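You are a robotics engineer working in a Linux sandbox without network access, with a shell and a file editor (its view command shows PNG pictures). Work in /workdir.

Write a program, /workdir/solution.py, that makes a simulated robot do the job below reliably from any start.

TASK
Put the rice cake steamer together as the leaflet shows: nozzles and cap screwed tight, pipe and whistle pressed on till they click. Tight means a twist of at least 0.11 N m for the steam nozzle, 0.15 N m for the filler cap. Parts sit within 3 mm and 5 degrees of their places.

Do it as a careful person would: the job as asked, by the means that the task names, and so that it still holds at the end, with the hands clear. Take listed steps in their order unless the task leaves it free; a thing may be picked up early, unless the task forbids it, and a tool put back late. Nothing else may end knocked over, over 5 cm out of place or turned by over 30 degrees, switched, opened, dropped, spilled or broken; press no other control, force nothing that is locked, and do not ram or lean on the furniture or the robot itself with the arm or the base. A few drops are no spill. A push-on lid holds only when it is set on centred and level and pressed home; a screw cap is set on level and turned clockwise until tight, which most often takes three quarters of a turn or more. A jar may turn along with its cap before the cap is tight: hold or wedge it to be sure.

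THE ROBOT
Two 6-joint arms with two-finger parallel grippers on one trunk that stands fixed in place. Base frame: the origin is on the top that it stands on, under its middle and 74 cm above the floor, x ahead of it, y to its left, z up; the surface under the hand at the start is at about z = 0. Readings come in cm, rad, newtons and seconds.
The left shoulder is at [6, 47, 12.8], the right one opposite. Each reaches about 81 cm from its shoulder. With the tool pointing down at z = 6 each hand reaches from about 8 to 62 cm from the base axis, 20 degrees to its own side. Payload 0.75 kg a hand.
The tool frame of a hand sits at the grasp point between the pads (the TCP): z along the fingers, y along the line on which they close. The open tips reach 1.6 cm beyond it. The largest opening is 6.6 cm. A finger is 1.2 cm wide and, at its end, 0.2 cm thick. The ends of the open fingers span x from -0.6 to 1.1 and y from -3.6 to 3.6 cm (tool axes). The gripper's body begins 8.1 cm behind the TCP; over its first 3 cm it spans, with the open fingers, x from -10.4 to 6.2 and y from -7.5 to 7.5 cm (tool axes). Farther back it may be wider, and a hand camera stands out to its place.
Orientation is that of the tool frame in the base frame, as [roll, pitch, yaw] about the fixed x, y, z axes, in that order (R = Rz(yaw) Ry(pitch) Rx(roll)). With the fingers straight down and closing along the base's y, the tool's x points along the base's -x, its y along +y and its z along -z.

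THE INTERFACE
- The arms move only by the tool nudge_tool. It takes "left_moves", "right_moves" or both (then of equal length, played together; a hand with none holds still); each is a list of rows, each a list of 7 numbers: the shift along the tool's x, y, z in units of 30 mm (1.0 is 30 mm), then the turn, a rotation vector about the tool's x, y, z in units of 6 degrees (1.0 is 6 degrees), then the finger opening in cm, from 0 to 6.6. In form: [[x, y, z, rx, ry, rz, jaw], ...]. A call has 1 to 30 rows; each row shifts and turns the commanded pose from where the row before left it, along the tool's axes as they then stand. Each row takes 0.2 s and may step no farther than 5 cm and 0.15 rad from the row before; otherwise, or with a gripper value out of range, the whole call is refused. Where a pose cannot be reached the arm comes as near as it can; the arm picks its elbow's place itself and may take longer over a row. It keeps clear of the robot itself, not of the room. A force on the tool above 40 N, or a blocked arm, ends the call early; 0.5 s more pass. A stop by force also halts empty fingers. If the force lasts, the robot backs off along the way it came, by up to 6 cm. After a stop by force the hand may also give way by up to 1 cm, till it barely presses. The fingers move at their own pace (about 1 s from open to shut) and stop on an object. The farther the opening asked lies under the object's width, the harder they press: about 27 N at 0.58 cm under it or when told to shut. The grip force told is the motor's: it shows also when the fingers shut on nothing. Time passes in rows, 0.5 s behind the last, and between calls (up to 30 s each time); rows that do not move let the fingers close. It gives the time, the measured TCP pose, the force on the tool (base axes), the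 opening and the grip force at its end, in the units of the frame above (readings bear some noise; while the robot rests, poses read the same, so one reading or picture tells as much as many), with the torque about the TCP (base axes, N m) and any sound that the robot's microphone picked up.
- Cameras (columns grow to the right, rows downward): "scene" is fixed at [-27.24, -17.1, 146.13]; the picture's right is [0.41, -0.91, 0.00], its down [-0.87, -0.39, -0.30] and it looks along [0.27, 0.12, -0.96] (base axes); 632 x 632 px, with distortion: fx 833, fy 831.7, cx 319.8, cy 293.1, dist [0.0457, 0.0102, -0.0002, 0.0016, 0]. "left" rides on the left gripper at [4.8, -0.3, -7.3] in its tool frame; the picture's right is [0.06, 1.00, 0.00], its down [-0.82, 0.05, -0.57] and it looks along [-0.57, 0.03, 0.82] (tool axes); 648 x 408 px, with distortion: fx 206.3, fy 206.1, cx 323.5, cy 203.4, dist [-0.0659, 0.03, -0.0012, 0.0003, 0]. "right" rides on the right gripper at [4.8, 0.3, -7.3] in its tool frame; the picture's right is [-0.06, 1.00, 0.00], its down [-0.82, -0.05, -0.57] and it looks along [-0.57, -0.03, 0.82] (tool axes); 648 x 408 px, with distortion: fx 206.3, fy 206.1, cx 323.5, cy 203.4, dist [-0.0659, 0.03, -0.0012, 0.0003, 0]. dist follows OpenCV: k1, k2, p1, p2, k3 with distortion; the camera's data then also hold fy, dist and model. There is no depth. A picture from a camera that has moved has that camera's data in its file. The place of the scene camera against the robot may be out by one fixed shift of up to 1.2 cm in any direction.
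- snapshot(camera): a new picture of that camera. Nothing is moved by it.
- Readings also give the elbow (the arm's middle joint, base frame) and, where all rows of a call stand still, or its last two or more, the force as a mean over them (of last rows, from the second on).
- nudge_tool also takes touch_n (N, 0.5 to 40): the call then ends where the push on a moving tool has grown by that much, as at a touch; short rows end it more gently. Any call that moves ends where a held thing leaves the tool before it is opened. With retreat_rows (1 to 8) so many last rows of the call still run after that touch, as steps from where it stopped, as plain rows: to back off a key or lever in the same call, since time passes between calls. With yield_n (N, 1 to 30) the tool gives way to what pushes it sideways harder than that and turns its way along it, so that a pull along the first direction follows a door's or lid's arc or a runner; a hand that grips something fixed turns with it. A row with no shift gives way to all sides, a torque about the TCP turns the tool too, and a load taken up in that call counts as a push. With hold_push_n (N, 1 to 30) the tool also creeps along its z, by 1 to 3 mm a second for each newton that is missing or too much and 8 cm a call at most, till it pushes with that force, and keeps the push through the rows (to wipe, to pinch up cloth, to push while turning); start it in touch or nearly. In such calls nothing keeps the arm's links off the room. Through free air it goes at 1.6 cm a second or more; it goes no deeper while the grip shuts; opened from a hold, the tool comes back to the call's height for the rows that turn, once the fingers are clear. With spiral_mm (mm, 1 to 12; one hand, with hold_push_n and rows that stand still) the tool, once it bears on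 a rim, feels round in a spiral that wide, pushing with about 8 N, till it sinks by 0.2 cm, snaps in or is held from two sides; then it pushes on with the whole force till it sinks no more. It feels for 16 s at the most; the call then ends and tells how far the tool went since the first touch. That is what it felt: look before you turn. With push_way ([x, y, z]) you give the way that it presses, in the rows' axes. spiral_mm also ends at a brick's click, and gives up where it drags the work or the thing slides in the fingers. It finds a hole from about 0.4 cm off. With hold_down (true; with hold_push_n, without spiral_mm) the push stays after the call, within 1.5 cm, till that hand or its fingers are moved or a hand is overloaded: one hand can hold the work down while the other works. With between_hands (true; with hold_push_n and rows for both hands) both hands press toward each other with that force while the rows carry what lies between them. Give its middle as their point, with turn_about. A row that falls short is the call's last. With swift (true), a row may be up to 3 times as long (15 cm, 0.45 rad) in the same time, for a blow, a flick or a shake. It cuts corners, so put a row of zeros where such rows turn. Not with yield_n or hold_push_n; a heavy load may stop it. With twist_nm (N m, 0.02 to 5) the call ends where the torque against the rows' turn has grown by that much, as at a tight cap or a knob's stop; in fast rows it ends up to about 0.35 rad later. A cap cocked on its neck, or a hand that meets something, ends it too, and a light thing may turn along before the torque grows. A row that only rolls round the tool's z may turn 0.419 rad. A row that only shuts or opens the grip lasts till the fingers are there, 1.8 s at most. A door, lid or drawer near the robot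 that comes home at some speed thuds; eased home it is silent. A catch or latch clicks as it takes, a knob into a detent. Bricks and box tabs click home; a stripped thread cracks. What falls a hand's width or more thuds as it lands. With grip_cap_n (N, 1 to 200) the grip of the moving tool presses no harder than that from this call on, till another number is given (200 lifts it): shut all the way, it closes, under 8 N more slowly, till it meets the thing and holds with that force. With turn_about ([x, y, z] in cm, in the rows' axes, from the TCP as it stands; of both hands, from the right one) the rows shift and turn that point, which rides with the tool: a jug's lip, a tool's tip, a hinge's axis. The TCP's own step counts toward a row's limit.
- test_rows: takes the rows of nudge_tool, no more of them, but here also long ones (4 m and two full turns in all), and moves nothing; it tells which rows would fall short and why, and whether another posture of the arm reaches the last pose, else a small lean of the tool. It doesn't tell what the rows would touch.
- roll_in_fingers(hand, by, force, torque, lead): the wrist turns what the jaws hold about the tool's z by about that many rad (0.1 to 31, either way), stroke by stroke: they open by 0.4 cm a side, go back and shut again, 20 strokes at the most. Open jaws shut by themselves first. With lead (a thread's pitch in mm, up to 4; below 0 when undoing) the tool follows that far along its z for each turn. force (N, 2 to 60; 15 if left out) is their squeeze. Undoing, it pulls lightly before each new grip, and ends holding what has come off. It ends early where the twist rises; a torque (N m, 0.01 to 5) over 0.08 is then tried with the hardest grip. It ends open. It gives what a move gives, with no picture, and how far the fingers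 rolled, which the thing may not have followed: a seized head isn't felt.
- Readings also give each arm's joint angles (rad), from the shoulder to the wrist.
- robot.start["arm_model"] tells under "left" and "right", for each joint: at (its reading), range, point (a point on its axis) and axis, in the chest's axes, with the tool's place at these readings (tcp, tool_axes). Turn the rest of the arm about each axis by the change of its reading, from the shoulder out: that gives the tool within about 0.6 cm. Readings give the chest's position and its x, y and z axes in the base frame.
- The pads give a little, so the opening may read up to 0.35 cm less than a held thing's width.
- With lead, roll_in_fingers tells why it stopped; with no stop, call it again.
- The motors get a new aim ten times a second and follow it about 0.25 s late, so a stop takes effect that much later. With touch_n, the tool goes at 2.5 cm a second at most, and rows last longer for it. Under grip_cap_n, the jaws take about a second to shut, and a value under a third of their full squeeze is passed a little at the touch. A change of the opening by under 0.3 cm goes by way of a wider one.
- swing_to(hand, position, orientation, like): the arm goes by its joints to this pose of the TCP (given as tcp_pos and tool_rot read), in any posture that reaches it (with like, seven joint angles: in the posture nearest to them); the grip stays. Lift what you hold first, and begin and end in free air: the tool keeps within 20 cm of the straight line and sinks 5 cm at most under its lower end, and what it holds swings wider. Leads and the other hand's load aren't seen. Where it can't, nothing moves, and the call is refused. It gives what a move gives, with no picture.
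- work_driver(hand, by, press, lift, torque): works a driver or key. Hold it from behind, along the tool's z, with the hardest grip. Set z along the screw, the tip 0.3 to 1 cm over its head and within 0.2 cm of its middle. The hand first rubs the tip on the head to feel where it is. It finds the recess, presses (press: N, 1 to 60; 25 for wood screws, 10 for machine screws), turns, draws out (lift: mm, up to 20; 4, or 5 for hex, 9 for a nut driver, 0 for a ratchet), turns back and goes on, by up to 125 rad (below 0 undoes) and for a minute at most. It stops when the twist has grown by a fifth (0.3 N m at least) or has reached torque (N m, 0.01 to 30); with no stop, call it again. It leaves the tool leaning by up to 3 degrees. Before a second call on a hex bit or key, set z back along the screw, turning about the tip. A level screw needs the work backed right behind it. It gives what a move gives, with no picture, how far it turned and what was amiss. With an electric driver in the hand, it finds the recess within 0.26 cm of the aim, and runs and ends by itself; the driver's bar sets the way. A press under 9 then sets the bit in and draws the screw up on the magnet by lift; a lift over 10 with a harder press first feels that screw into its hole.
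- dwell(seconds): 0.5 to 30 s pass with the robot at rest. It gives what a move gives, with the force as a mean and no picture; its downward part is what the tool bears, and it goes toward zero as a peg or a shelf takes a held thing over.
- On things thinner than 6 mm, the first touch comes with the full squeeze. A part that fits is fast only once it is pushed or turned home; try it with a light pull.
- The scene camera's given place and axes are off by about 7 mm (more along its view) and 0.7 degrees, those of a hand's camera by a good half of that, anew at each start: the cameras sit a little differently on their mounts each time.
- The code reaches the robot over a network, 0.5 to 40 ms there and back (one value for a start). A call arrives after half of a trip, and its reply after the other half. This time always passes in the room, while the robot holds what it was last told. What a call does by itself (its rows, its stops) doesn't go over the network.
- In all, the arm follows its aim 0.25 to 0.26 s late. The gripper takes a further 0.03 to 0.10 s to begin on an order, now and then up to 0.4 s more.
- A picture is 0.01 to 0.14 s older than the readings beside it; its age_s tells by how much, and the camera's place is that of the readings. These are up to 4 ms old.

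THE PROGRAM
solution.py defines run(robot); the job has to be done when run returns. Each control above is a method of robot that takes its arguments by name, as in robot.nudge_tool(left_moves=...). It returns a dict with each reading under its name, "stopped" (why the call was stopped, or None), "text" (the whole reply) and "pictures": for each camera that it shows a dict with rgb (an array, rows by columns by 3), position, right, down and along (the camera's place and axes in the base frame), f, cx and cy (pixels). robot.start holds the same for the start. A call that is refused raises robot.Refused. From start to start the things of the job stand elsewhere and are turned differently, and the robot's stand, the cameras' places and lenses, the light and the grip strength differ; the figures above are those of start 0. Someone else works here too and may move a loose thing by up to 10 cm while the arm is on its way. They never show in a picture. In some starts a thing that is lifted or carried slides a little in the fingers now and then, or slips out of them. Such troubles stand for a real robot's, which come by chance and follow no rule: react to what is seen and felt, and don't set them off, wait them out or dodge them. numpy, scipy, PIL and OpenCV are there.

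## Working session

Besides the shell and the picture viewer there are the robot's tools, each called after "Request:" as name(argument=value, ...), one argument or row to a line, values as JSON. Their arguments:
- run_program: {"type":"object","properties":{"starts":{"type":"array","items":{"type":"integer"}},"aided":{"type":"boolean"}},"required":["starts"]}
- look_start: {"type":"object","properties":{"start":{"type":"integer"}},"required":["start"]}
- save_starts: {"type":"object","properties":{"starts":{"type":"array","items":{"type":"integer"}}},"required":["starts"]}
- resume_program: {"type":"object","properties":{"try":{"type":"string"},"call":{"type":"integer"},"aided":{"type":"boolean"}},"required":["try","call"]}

Start 0 reads:
clock: 0.0
left_tcp_pos: [30.06, 46.98, 32.65]
left_tool_rot: [-3.141, -0.005, -3.14]
left_contact_force: [-0.4, 0.2, 0.4]
left_ft_torque: [0.02, 0.04, -0.01]
left_grip_width: 6.61
left_grip_force: 0.0
left_joint angles: [0.002, -0.335, 0.0, 1.583, 0.0, 1.901, 0.002]
left_elbow: [1.74, 46.99, 43.21]
right_tcp_pos: [30.06, -46.99, 32.36]
right_tool_rot: [-3.14, -0.005, -3.14]
right_contact_force: [0.2, 0.1, 0.9]
right_ft_torque: [0.03, 0.01, -0.02]
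right_grip_width: 6.58
right_grip_force: 0.0
right_joint angles: [0.002, -0.339, 0.0, 1.595, -0.002, 1.892, -0.002]
right_elbow: [1.22, -46.97, 43.29]
chest position: [-0.0, -0.01, 12.8]
chest axes: [[1.0, 0.0, 0.0], [0.0, 1.0, 0.0], [0.0, 0.0, 1.0]]
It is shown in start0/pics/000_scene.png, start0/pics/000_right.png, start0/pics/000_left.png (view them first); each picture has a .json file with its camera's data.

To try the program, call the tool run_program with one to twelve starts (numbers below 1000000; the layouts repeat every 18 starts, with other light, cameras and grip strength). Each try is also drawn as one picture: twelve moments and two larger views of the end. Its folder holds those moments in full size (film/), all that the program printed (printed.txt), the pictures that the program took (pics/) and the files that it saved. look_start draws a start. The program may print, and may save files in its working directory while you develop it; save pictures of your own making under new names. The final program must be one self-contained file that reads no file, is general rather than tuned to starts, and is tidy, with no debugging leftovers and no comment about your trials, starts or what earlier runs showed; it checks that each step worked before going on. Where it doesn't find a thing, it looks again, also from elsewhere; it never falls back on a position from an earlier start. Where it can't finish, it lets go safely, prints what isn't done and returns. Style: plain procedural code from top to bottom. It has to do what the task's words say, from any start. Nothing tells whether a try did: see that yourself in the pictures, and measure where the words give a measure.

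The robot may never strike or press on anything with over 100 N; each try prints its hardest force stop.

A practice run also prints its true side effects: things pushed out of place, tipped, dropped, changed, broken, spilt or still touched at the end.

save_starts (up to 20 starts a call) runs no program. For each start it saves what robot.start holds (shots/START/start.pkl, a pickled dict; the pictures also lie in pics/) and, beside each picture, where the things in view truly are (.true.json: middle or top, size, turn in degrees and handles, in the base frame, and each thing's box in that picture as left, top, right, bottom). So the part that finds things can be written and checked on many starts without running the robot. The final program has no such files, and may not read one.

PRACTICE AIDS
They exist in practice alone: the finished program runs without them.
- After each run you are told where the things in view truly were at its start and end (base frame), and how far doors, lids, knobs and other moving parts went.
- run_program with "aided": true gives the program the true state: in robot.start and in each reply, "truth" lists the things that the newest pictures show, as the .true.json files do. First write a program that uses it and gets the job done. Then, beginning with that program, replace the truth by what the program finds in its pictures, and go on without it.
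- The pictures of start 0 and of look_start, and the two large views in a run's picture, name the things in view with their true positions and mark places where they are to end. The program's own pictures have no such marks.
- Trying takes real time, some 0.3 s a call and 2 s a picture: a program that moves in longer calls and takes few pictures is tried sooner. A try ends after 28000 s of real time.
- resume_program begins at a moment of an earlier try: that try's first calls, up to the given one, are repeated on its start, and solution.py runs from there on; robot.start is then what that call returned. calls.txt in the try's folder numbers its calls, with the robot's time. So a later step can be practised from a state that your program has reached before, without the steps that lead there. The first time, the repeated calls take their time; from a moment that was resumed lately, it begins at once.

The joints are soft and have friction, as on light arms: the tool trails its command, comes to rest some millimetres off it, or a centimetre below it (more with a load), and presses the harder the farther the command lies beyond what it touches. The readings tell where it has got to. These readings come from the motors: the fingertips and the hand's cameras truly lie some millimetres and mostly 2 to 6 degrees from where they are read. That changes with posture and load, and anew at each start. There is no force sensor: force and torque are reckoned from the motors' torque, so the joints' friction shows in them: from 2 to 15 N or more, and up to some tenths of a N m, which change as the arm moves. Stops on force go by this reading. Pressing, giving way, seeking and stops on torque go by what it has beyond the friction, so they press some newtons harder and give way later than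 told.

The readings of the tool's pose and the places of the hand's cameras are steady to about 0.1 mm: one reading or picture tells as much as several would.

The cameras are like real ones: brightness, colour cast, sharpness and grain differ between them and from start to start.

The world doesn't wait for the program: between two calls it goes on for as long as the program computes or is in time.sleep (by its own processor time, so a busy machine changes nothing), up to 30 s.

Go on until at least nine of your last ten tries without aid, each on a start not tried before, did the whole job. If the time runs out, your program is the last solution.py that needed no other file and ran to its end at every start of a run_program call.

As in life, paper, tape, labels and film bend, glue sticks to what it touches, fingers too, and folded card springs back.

```bash
cd /workdir; ls -laR . | head -50; cat start0/pics/*.json; nproc; free -g
```

```text
.:
total 16
drwxr-xr-x  4 agent agent 4096 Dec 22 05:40 .
drwxr-xr-x 22 root  root  4096 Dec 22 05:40 ..
drwxr-xr-x  2 agent agent 4096 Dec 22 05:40 pics
drwxr-xr-x  3 agent agent 4096 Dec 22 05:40 start0

./pics:
total 8
drwxr-xr-x 2 agent agent 4096 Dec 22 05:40 .
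drwxr-xr-x 4 agent agent 4096 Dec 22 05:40 ..

./start0:
total 12
drwxr-xr-x 3 agent agent 4096 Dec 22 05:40 .
drwxr-xr-x 4 agent agent 4096 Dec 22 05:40 ..
drwxr-xr-x 2 agent agent 4096 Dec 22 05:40 pics

./start0/pics:
total 1148
drwxr-xr-x 2 agent agent   4096 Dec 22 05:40 .
drwxr-xr-x 3 agent agent   4096 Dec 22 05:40 ..
-rw-r--r-- 1 agent agent    267 Jan  1  1970 000_left.json
-rw-r--r-- 1 agent agent 302082 Jan  1  1970 000_left.png
-rw-r--r-- 1 agent agent    273 Jan  1  1970 000_right.json
-rw-r--r-- 1 agent agent 315398 Jan  1  1970 000_right.png
-rw-r--r-- 1 agent agent    274 Jan  1  1970 000_scene.json
-rw-r--r-- 1 agent agent 531064 Jan  1  1970 000_scene.png
{"position": [25.33, 46.74, 39.98], "right": [-0.06, 0.9982, 0.0023], "down": [0.8194, 0.048, 0.5712], "along": [0.57, 0.0362, -0.8209], "f": 206.3, "cx": 323.5, "cy": 203.4, "fy": 206.1, "dist": [-0.0659, 0.03, -0.0012, 0.0003, 0], "model": "radial", "age_s": 0.022}{"position": [25.33, -46.66, 39.71], "right": [0.0582, 0.9983, -0.0009], "down": [0.82, -0.0472, 0.5703], "along": [0.5694, -0.0339, -0.8214], "f": 206.3, "cx": 323.5, "cy": 203.4, "fy": 206.1, "dist": [-0.0659, 0.03, -0.0012, 0.0003, 0], "model": "radial", "age_s": 0.042}{"position": [-27.24, -17.1, 146.13], "right": [0.4107, -0.9118, 0.0], "down": [-0.8712, -0.3924, -0.2951], "along": [0.269, 0.1212, -0.9555], "f": 833.0, "cx": 319.8, "cy": 293.1, "fy": 831.7, "dist": [0.0457, 0.0102, -0.0002, 0.0016, 0], "model": "radial", "age_s": 0.035}2
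               total        used        free      shared  buff/cache   available
Mem:               3           0           3           0           0           3
Swap:              0           0           0
```

View /workdir/start0/pics/000_scene.png

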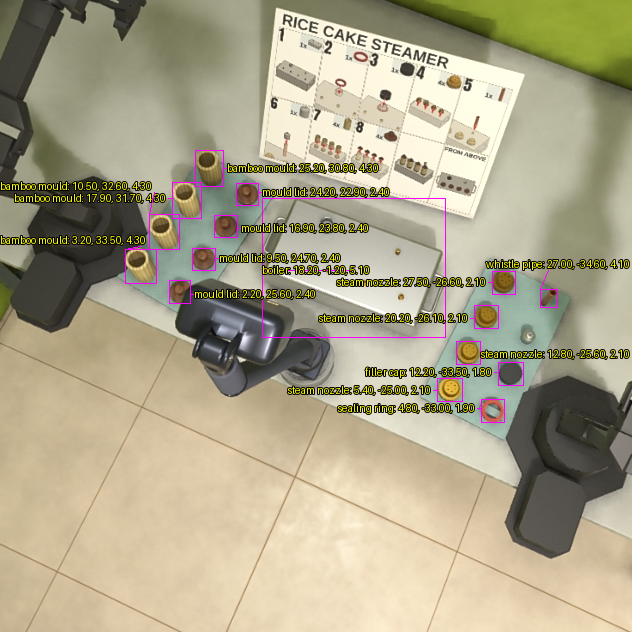

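View /workdir/start0/pics/000_right.png

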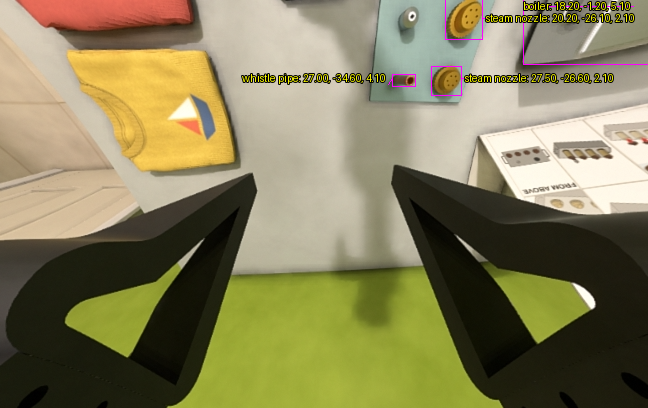

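View /workdir/start0/pics/000_left.png

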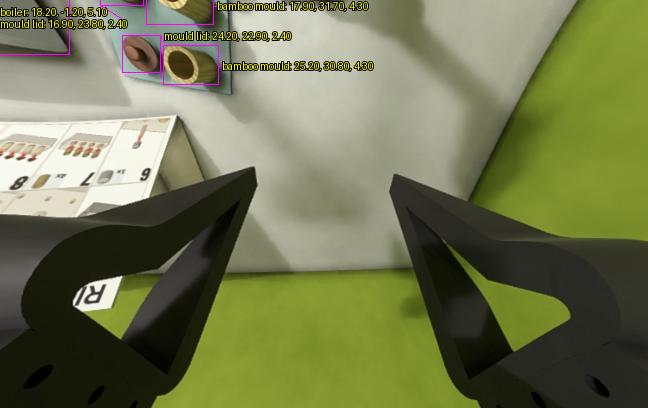

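Request:
save_starts(
  starts=[0,1,2,3,4,5,6,7,8,9,10,11,12,13,14,15,16,17],
)

```text
shots/0: start.pkl, pics/000_scene.true.json, pics/000_right.true.json, pics/000_left.true.json
shots/1: start.pkl, pics/000_scene.true.json, pics/000_right.true.json, pics/000_left.true.json
shots/2: start.pkl, pics/000_scene.true.json, pics/000_right.true.json, pics/000_left.true.json
shots/3: start.pkl, pics/000_scene.true.json, pics/000_right.true.json, pics/000_left.true.json
shots/4: start.pkl, pics/000_scene.true.json, pics/000_right.true.json, pics/000_left.true.json
shots/5: start.pkl, pics/000_scene.true.json, pics/000_right.true.json, pics/000_left.true.json
shots/6: start.pkl, pics/000_scene.true.json, pics/000_right.true.json, pics/000_left.true.json
shots/7: start.pkl, pics/000_scene.true.json, pics/000_right.true.json, pics/000_left.true.json
shots/8: start.pkl, pics/000_scene.true.json, pics/000_right.true.json, pics/000_left.true.json
shots/9: start.pkl, pics/000_scene.true.json, pics/000_right.true.json, pics/000_left.true.json
shots/10: start.pkl, pics/000_scene.true.json, pics/000_right.true.json, pics/000_left.true.json
shots/11: start.pkl, pics/000_scene.true.json, pics/000_right.true.json, pics/000_left.true.json
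shots/12: start.pkl, pics/000_scene.true.json, pics/000_right.true.json, pics/000_left.true.json
shots/13: start.pkl, pics/000_scene.true.json, pics/000_right.true.json, pics/000_left.true.json
shots/14: start.pkl, pics/000_scene.true.json, pics/000_right.true.json, pics/000_left.true.json
shots/15: start.pkl, pics/000_scene.true.json, pics/000_right.true.json, pics/000_left.true.json
shots/16: start.pkl, pics/000_scene.true.json, pics/000_right.true.json, pics/000_left.true.json
shots/17: start.pkl, pics/000_scene.true.json, pics/000_right.true.json, pics/000_left.true.json
```

```bash
cd /workdir; ls -R shots | head -30; cat shots/0/*.true.json shots/0/pics/*.true.json; python3 -c "import cv2, scipy, numpy, sys; print(cv2.__version__, scipy.__version__, numpy.__version__, sys.version)"; pip list 2>/dev/null
```

```text
shots:
0
1
10
11
12
13
14
15
16
17
2
3
4
5
6
7
8
9

shots/0:
pics
start.pkl

shots/0/pics:
000_left.json
000_left.png
000_left.true.json
000_right.json
000_right.png
{"time_s": 0.0, "things": [{"name": "boiler", "centre": [18.2, -1.2, 5.1], "size": [32.6, 15.0, 10.2], "yaw": -88.0, "tilt": 0, "foot_top_z": [0.0, 10.2], "box": [-108, -71, 69, 54]}, {"name": "bamboo mould", "centre": [25.2, 30.8, 4.3], "size": [4.1, 4.1, 7.0], "yaw": 83.0, "tilt": 0, "foot_top_z": [0.8, 7.8], "box": [163, 45, 218, 84]}, {"name": "mould lid", "centre": [24.2, 22.9, 2.4], "size": [4.2, 4.2, 3.1], "yaw": 83.0, "tilt": 0, "foot_top_z": [0.8, 3.9], "box": [122, 35, 160, 72]}, {"name": "bamboo mould", "centre": [17.9, 31.7, 4.3], "size": [4.1, 4.1, 7.0], "yaw": 83.0, "tilt": 0, "foot_top_z": [0.8, 7.8], "box": [146, -16, 213, 24]}, {"name": "mould lid", "centre": [16.9, 23.8, 2.4], "size": [4.2, 4.2, 3.1], "yaw": 83.0, "tilt": 0, "foot_top_z": [0.8, 3.9], "box": [100, -22, 143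, 5]}, {"name": "bamboo mould", "centre": [10.5, 32.6, 4.3], "size": [4.1, 4.1, 7.0], "yaw": 83.0, "tilt": 0, "foot_top_z": [0.8, 7.8]}, {"name": "mould lid", "centre": [9.5, 24.7, 2.4], "size": [4.2, 4.2, 3.1], "yaw": 83.0, "tilt": 0, "foot_top_z": [0.8, 3.9]}, {"name": "bamboo mould", "centre": [3.2, 33.5, 4.3], "size": [4.1, 4.1, 7.0], "yaw": 83.0, "tilt": 0, "foot_top_z": [0.8, 7.8]}, {"name": "mould lid", "centre": [2.2, 25.6, 2.4], "size": [4.2, 4.2, 3.1], "yaw": 83.0, "tilt": 0, "foot_top_z": [0.8, 3.9]}, {"name": "sealing ring", "centre": [4.8, -33.0, 1.9], "size": [3.8, 3.8, 0.5], "yaw": 86.0, "tilt": 0, "foot_top_z": [1.6, 2.1]}, {"name": "steam nozzle", "centre": [27.5, -26.6, 2.1], "size": [4.0, 4.0, 2.6], "yaw": 86.0, "tilt": 0, "foot_top_z": [0.8, 3.4]}, {"name": "steam nozzle", "centre": [20.2, -26.1, 2.1], "size": [4.0, 4.0, 2.6], "yaw": 86.0, "tilt": 0, "foot_top_z": [0.8, 3.4]}, {"name": "steam nozzle", "centre": [12.8, -25.6, 2.1], "size": [4.0, 4.0, 2.6], "yaw": 86.0, "tilt": 0, "foot_top_z": [0.8, 3.4]}, {"name": "steam nozzle", "centre": [5.4, -25.0, 2.1], "size": [4.0, 4.0, 2.6], "yaw": 86.0, "tilt": 0, "foot_top_z": [0.8, 3.4]}, {"name": "filler cap", "centre": [12.2, -33.5, 1.8], "size": [3.8, 3.8, 2.0], "yaw": 86.0, "tilt": 0, "foot_top_z": [0.8, 2.8]}, {"name": "whistle pipe", "centre": [27.0, -34.6, 4.1], "size": [1.3, 1.3, 6.5], "yaw": 86.0, "tilt": 0, "foot_top_z": [0.8, 7.3]}]}{"time_s": 0.0, "things": [{"name": "boiler", "centre": [18.2, -1.2, 5.1], "size": [32.6, 15.0, 10.2], "yaw": -88.0, "tilt": 0, "foot_top_z": [0.0, 10.2], "box": [523, -72, 756, 64]}, {"name": "bamboo mould", "centre": [25.2, 30.8, 4.3], "size": [4.1, 4.1, 7.0], "yaw": 83.0, "tilt": 0, "foot_top_z": [0.8, 7.8]}, {"name": "mould lid", "centre": [24.2, 22.9, 2.4], "size":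 [4.2, 4.2, 3.1], "yaw": 83.0, "tilt": 0, "foot_top_z": [0.8, 3.9]}, {"name": "bamboo mould", "centre": [17.9, 31.7, 4.3], "size": [4.1, 4.1, 7.0], "yaw": 83.0, "tilt": 0, "foot_top_z": [0.8, 7.8]}, {"name": "mould lid", "centre": [16.9, 23.8, 2.4], "size": [4.2, 4.2, 3.1], "yaw": 83.0, "tilt": 0, "foot_top_z": [0.8, 3.9]}, {"name": "bamboo mould", "centre": [10.5, 32.6, 4.3], "size": [4.1, 4.1, 7.0], "yaw": 83.0, "tilt": 0, "foot_top_z": [0.8, 7.8]}, {"name": "mould lid", "centre": [9.5, 24.7, 2.4], "size": [4.2, 4.2, 3.1], "yaw": 83.0, "tilt": 0, "foot_top_z": [0.8, 3.9]}, {"name": "bamboo mould", "centre": [3.2, 33.5, 4.3], "size": [4.1, 4.1, 7.0], "yaw": 83.0, "tilt": 0, "foot_top_z": [0.8, 7.8]}, {"name": "mould lid", "centre": [2.2, 25.6, 2.4], "size": [4.2, 4.2, 3.1], "yaw": 83.0, "tilt": 0, "foot_top_z": [0.8, 3.9]}, {"name": "sealing ring", "centre": [4.8, -33.0, 1.9], "size": [3.8, 3.8, 0.5], "yaw": 86.0, "tilt": 0, "foot_top_z": [1.6, 2.1]}, {"name": "steam nozzle", "centre": [27.5, -26.6, 2.1], "size": [4.0, 4.0, 2.6], "yaw": 86.0, "tilt": 0, "foot_top_z": [0.8, 3.4], "box": [431, 66, 461, 95]}, {"name": "steam nozzle", "centre": [20.2, -26.1, 2.1], "size": [4.0, 4.0, 2.6], "yaw": 86.0, "tilt": 0, "foot_top_z": [0.8, 3.4], "box": [445, -2, 482, 39]}, {"name": "steam nozzle", "centre": [12.8, -25.6, 2.1], "size": [4.0, 4.0, 2.6], "yaw": 86.0, "tilt": 0, "foot_top_z": [0.8, 3.4]}, {"name": "steam nozzle", "centre": [5.4, -25.0, 2.1], "size": [4.0, 4.0, 2.6], "yaw": 86.0, "tilt": 0, "foot_top_z": [0.8, 3.4]}, {"name": "filler cap", "centre": [12.2, -33.5, 1.8], "size": [3.8, 3.8, 2.0], "yaw": 86.0, "tilt": 0, "foot_top_z": [0.8, 2.8]}, {"name": "whistle pipe", "centre": [27.0, -34.6, 4.1], "size": [1.3, 1.3, 6.5], "yaw": 86.0, "tilt": 0, "foot_top_z": [0.8, 7.3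], "box": [392, 74, 415, 86]}]}{"time_s": 0.0, "things": [{"name": "boiler", "centre": [18.2, -1.2, 5.1], "size": [32.6, 15.0, 10.2], "yaw": -88.0, "tilt": 0, "foot_top_z": [0.0, 10.2], "box": [262, 198, 445, 337]}, {"name": "bamboo mould", "centre": [25.2, 30.8, 4.3], "size": [4.1, 4.1, 7.0], "yaw": 83.0, "tilt": 0, "foot_top_z": [0.8, 7.8], "box": [195, 150, 223, 186]}, {"name": "mould lid", "centre": [24.2, 22.9, 2.4], "size": [4.2, 4.2, 3.1], "yaw": 83.0, "tilt": 0, "foot_top_z": [0.8, 3.9], "box": [236, 183, 258, 205]}, {"name": "bamboo mould", "centre": [17.9, 31.7, 4.3], "size": [4.1, 4.1, 7.0], "yaw": 83.0, "tilt": 0, "foot_top_z": [0.8, 7.8], "box": [172, 182, 201, 218]}, {"name": "mould lid", "centre": [16.9, 23.8, 2.4], "size": [4.2, 4.2, 3.1], "yaw": 83.0, "tilt": 0, "foot_top_z": [0.8, 3.9], "box": [214, 215, 237, 237]}, {"name": "bamboo mould", "centre": [10.5, 32.6, 4.3], "size": [4.1, 4.1, 7.0], "yaw": 83.0, "tilt": 0, "foot_top_z": [0.8, 7.8], "box": [149, 214, 179, 249]}, {"name": "mould lid", "centre": [9.5, 24.7, 2.4], "size": [4.2, 4.2, 3.1], "yaw": 83.0, "tilt": 0, "foot_top_z": [0.8, 3.9], "box": [192, 248, 215, 270]}, {"name": "bamboo mould", "centre": [3.2, 33.5, 4.3], "size": [4.1, 4.1, 7.0], "yaw": 83.0, "tilt": 0, "foot_top_z": [0.8, 7.8], "box": [125, 249, 156, 283]}, {"name": "mould lid", "centre": [2.2, 25.6, 2.4], "size": [4.2, 4.2, 3.1], "yaw": 83.0, "tilt": 0, "foot_top_z": [0.8, 3.9], "box": [169, 280, 190, 303]}, {"name": "sealing ring", "centre": [4.8, -33.0, 1.9], "size": [3.8, 3.8, 0.5], "yaw": 86.0, "tilt": 0, "foot_top_z": [1.6, 2.1], "box": [481, 399, 504, 422]}, {"name": "steam nozzle", "centre": [27.5, -26.6, 2.1], "size": [4.0, 4.0, 2.6], "yaw": 86.0, "tilt": 0, "foot_top_z": [0.8, 3.4], "box": [492, 271, 515, 294]}, {"name":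 "steam nozzle", "centre": [20.2, -26.1, 2.1], "size": [4.0, 4.0, 2.6], "yaw": 86.0, "tilt": 0, "foot_top_z": [0.8, 3.4], "box": [474, 305, 498, 328]}, {"name": "steam nozzle", "centre": [12.8, -25.6, 2.1], "size": [4.0, 4.0, 2.6], "yaw": 86.0, "tilt": 0, "foot_top_z": [0.8, 3.4], "box": [456, 341, 480, 364]}, {"name": "steam nozzle", "centre": [5.4, -25.0, 2.1], "size": [4.0, 4.0, 2.6], "yaw": 86.0, "tilt": 0, "foot_top_z": [0.8, 3.4], "box": [437, 378, 462, 401]}, {"name": "filler cap", "centre": [12.2, -33.5, 1.8], "size": [3.8, 3.8, 2.0], "yaw": 86.0, "tilt": 0, "foot_top_z": [0.8, 2.8], "box": [498, 362, 523, 385]}, {"name": "whistle pipe", "centre": [27.0, -34.6, 4.1], "size": [1.3, 1.3, 6.5], "yaw": 86.0, "tilt": 0, "foot_top_z": [0.8, 7.3], "box": [540, 289, 557, 307]}]}4.12.0 1.16.1 2.3.5 3.13.15 (main, Aug  5 2026, 12:25:43) [GCC 15.3.0]cat: 'shots/0/*.true.json': No such file or directory
```

```bash
cd /workdir; mkdir -p v; cat > t1.py <<'E'
import pickle, cv2, numpy as np, json
s=pickle.load(open('shots/0/start.pkl','rb'))
for k,v in s.items():
    if k=='pictures':
        for c,p in v.items(): print(c,{a:(b.shape if a=='rgb' else b) for a,b in p.items()})
    else: print(k,':',v)
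im=s['pictures']['scene']['rgb'][:,:,::-1]
cv2.imwrite('v/leaf.png',cv2.resize(im[0:230,250:535],None,fx=5,fy=5,interpolation=cv2.INTER_CUBIC))
ims=[pickle.load(open(f'shots/{i}/start.pkl','rb'))['pictures']['scene']['rgb'][:,:,::-1] for i in range(18)]
for k in range(3):
    cv2.imwrite(f'v/scenes{k}.png',np.vstack([np.hstack([cv2.resize(x,(632,632)) for x in ims[6*k+3*r:6*k+3*r+3]]) for r in range(2)]))
print([x.shape for x in ims])
E
python3 t1.py
```

```text
stopped : None
text : clock: 0.0
left_tcp_pos: [30.06, 46.98, 32.65]
left_tool_rot: [-3.141, -0.005, -3.14]
left_contact_force: [-0.4, 0.2, 0.4]
left_ft_torque: [0.02, 0.04, -0.01]
left_grip_width: 6.61
left_grip_force: 0.0
left_joint angles: [0.002, -0.335, 0.0, 1.583, 0.0, 1.901, 0.002]
left_elbow: [1.74, 46.99, 43.21]
right_tcp_pos: [30.06, -46.99, 32.36]
right_tool_rot: [-3.14, -0.005, -3.14]
right_contact_force: [0.2, 0.1, 0.9]
right_ft_torque: [0.03, 0.01, -0.02]
right_grip_width: 6.58
right_grip_force: 0.0
right_joint angles: [0.002, -0.339, 0.0, 1.595, -0.002, 1.892, -0.002]
right_elbow: [1.22, -46.97, 43.29]
chest position: [-0.0, -0.01, 12.8]
chest axes: [[1.0, 0.0, 0.0], [0.0, 1.0, 0.0], [0.0, 0.0, 1.0]]
clock : 0.0
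left_tcp_pos : [30.06, 46.98, 32.65]
left_tool_rot : [-3.141, -0.005, -3.14]
left_contact_force : [-0.4, 0.2, 0.4]
left_ft_torque : [0.02, 0.04, -0.01]
left_grip_width : 6.61
left_grip_force : 0.0
left_joint angles : [0.002, -0.335, 0.0, 1.583, 0.0, 1.901, 0.002]
left_elbow : [1.74, 46.99, 43.21]
right_tcp_pos : [30.06, -46.99, 32.36]
right_tool_rot : [-3.14, -0.005, -3.14]
right_contact_force : [0.2, 0.1, 0.9]
right_ft_torque : [0.03, 0.01, -0.02]
right_grip_width : 6.58
right_grip_force : 0.0
right_joint angles : [0.002, -0.339, 0.0, 1.595, -0.002, 1.892, -0.002]
right_elbow : [1.22, -46.97, 43.29]
chest position : [-0.0, -0.01, 12.8]
chest axes : [[1.0, 0.0, 0.0], [0.0, 1.0, 0.0], [0.0, 0.0, 1.0]]
scene {'position': array([-27.24, -17.1 , 146.13]), 'right': array([ 0.4107, -0.9118,  0.    ]), 'down': array([-0.8712, -0.3924, -0.2951]), 'along': array([ 0.269 ,  0.1212, -0.9555]), 'f': 833.0, 'cx': 319.8, 'cy': 293.1, 'fy': 831.7, 'dist': array([ 0.0457,  0.0102, -0.0002,  0.0016,  0.    ]), 'model': 'radial', 'age_s': 0.035, 'rgb': (632, 632, 3)}
right {'position': array([ 25.33, -46.66,  39.71]), 'right': array([ 5.820e-02,  9.983e-01, -9.000e-04]), 'down': array([ 0.82  , -0.0472,  0.5703]), 'along': array([ 0.5694, -0.0339, -0.8214]), 'f': 206.3, 'cx': 323.5, 'cy': 203.4, 'fy': 206.1, 'dist': array([-0.0659,  0.03  , -0.0012,  0.0003,  0.    ]), 'model': 'radial', 'age_s': 0.042, 'rgb': (408, 648, 3)}
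left {'position': array([25.33, 46.74, 39.98]), 'right': array([-0.06  ,  0.9982,  0.0023]), 'down': array([0.8194, 0.048 , 0.5712]), 'along': array([ 0.57  ,  0.0362, -0.8209]), 'f': 206.3, 'cx': 323.5, 'cy': 203.4, 'fy': 206.1, 'dist': array([-0.0659,  0.03  , -0.0012,  0.0003,  0.    ]), 'model': 'radial', 'age_s': 0.022, 'rgb': (408, 648, 3)}
arm_model : {'left': {'at': [0.0014, -0.3358, 0.0, 1.58319, -0.00052, 1.90049, 0.00192], 'range': [[-3.05433, 3.05433], [-1.81514, 1.22173], [0.0, 0.0], [0.03491, 3.10669], [-3.05433, 3.05433], [-1.8326, 2.19911], [-3.05433, 3.05433]], 'point': [[6.0, 47.0, -4.8], [6.0, 47.0, 0.0], [6.0, 47.0, 0.0], [1.74, 47.01, 30.29], [20.7, 46.98, 36.64], [30.18, 46.96, 39.82], [30.12, 46.97, 29.35]], 'axis': [[0.0, 0.0, -1.0], [0.0015, 1.0, 0.0], [0.0, 0.0, 0.0], [0.0015, 1.0, 0.0], [-0.9482, 0.0014, -0.3177], [0.0013, 1.0, 0.0004], [0.0064, -0.0004, 1.0]], 'slides': [False, False, False, False, False, False, False], 'tcp': [30.06, 46.97, 19.85], 'tool_axes': [[-1.0, -0.0014, 0.0056], [-0.0014, 1.0, 0.0004], [-0.0056, 0.0004, -1.0]]}, 'right': {'at': [0.00244, -0.33877, 0.0, 1.59575, -0.00244, 1.89141, -0.00175], 'range': [[-3.05433, 3.05433], [-1.81514, 1.22173], [0.0, 0.0], [0.03491, 3.10669], [-3.05433, 3.05433], [-1.8326, 2.19911], [-3.05433, 3.05433]], 'point': [[6.0, -47.0, -4.8], [6.0, -47.0, 0.0], [6.0, -47.0, 0.0], [1.65, -47.01, 30.28], [20.67, -46.97, 36.45], [30.18, -46.94, 39.54], [30.11, -46.97, 29.06]], 'axis': [[0.0, 0.0, 1.0], [-0.0024, 1.0, 0.0], [0.0, 0.0, 0.0], [-0.0024, 1.0, 0.0], [0.9512, 0.0023, 0.3087], [-0.0016, 1.0, -0.0024], [-0.0068, -0.0024, -1.0]], 'slides': [False, False, False, False, False, False, False], 'tcp': [30.06, -46.99, 19.56], 'tool_axes': [[-1.0, -0.0026, 0.006], [-0.0026, 1.0, -0.0024], [-0.006, -0.0024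, -1.0]]}}
[(632, 632, 3), (632, 632, 3), (632, 632, 3), (632, 632, 3), (632, 632, 3), (632, 632, 3), (632, 632, 3), (632, 632, 3), (632, 632, 3), (632, 632, 3), (632, 632, 3), (632, 632, 3), (632, 632, 3), (632, 632, 3), (632, 632, 3), (632, 632, 3), (632, 632, 3), (632, 632, 3)]
```

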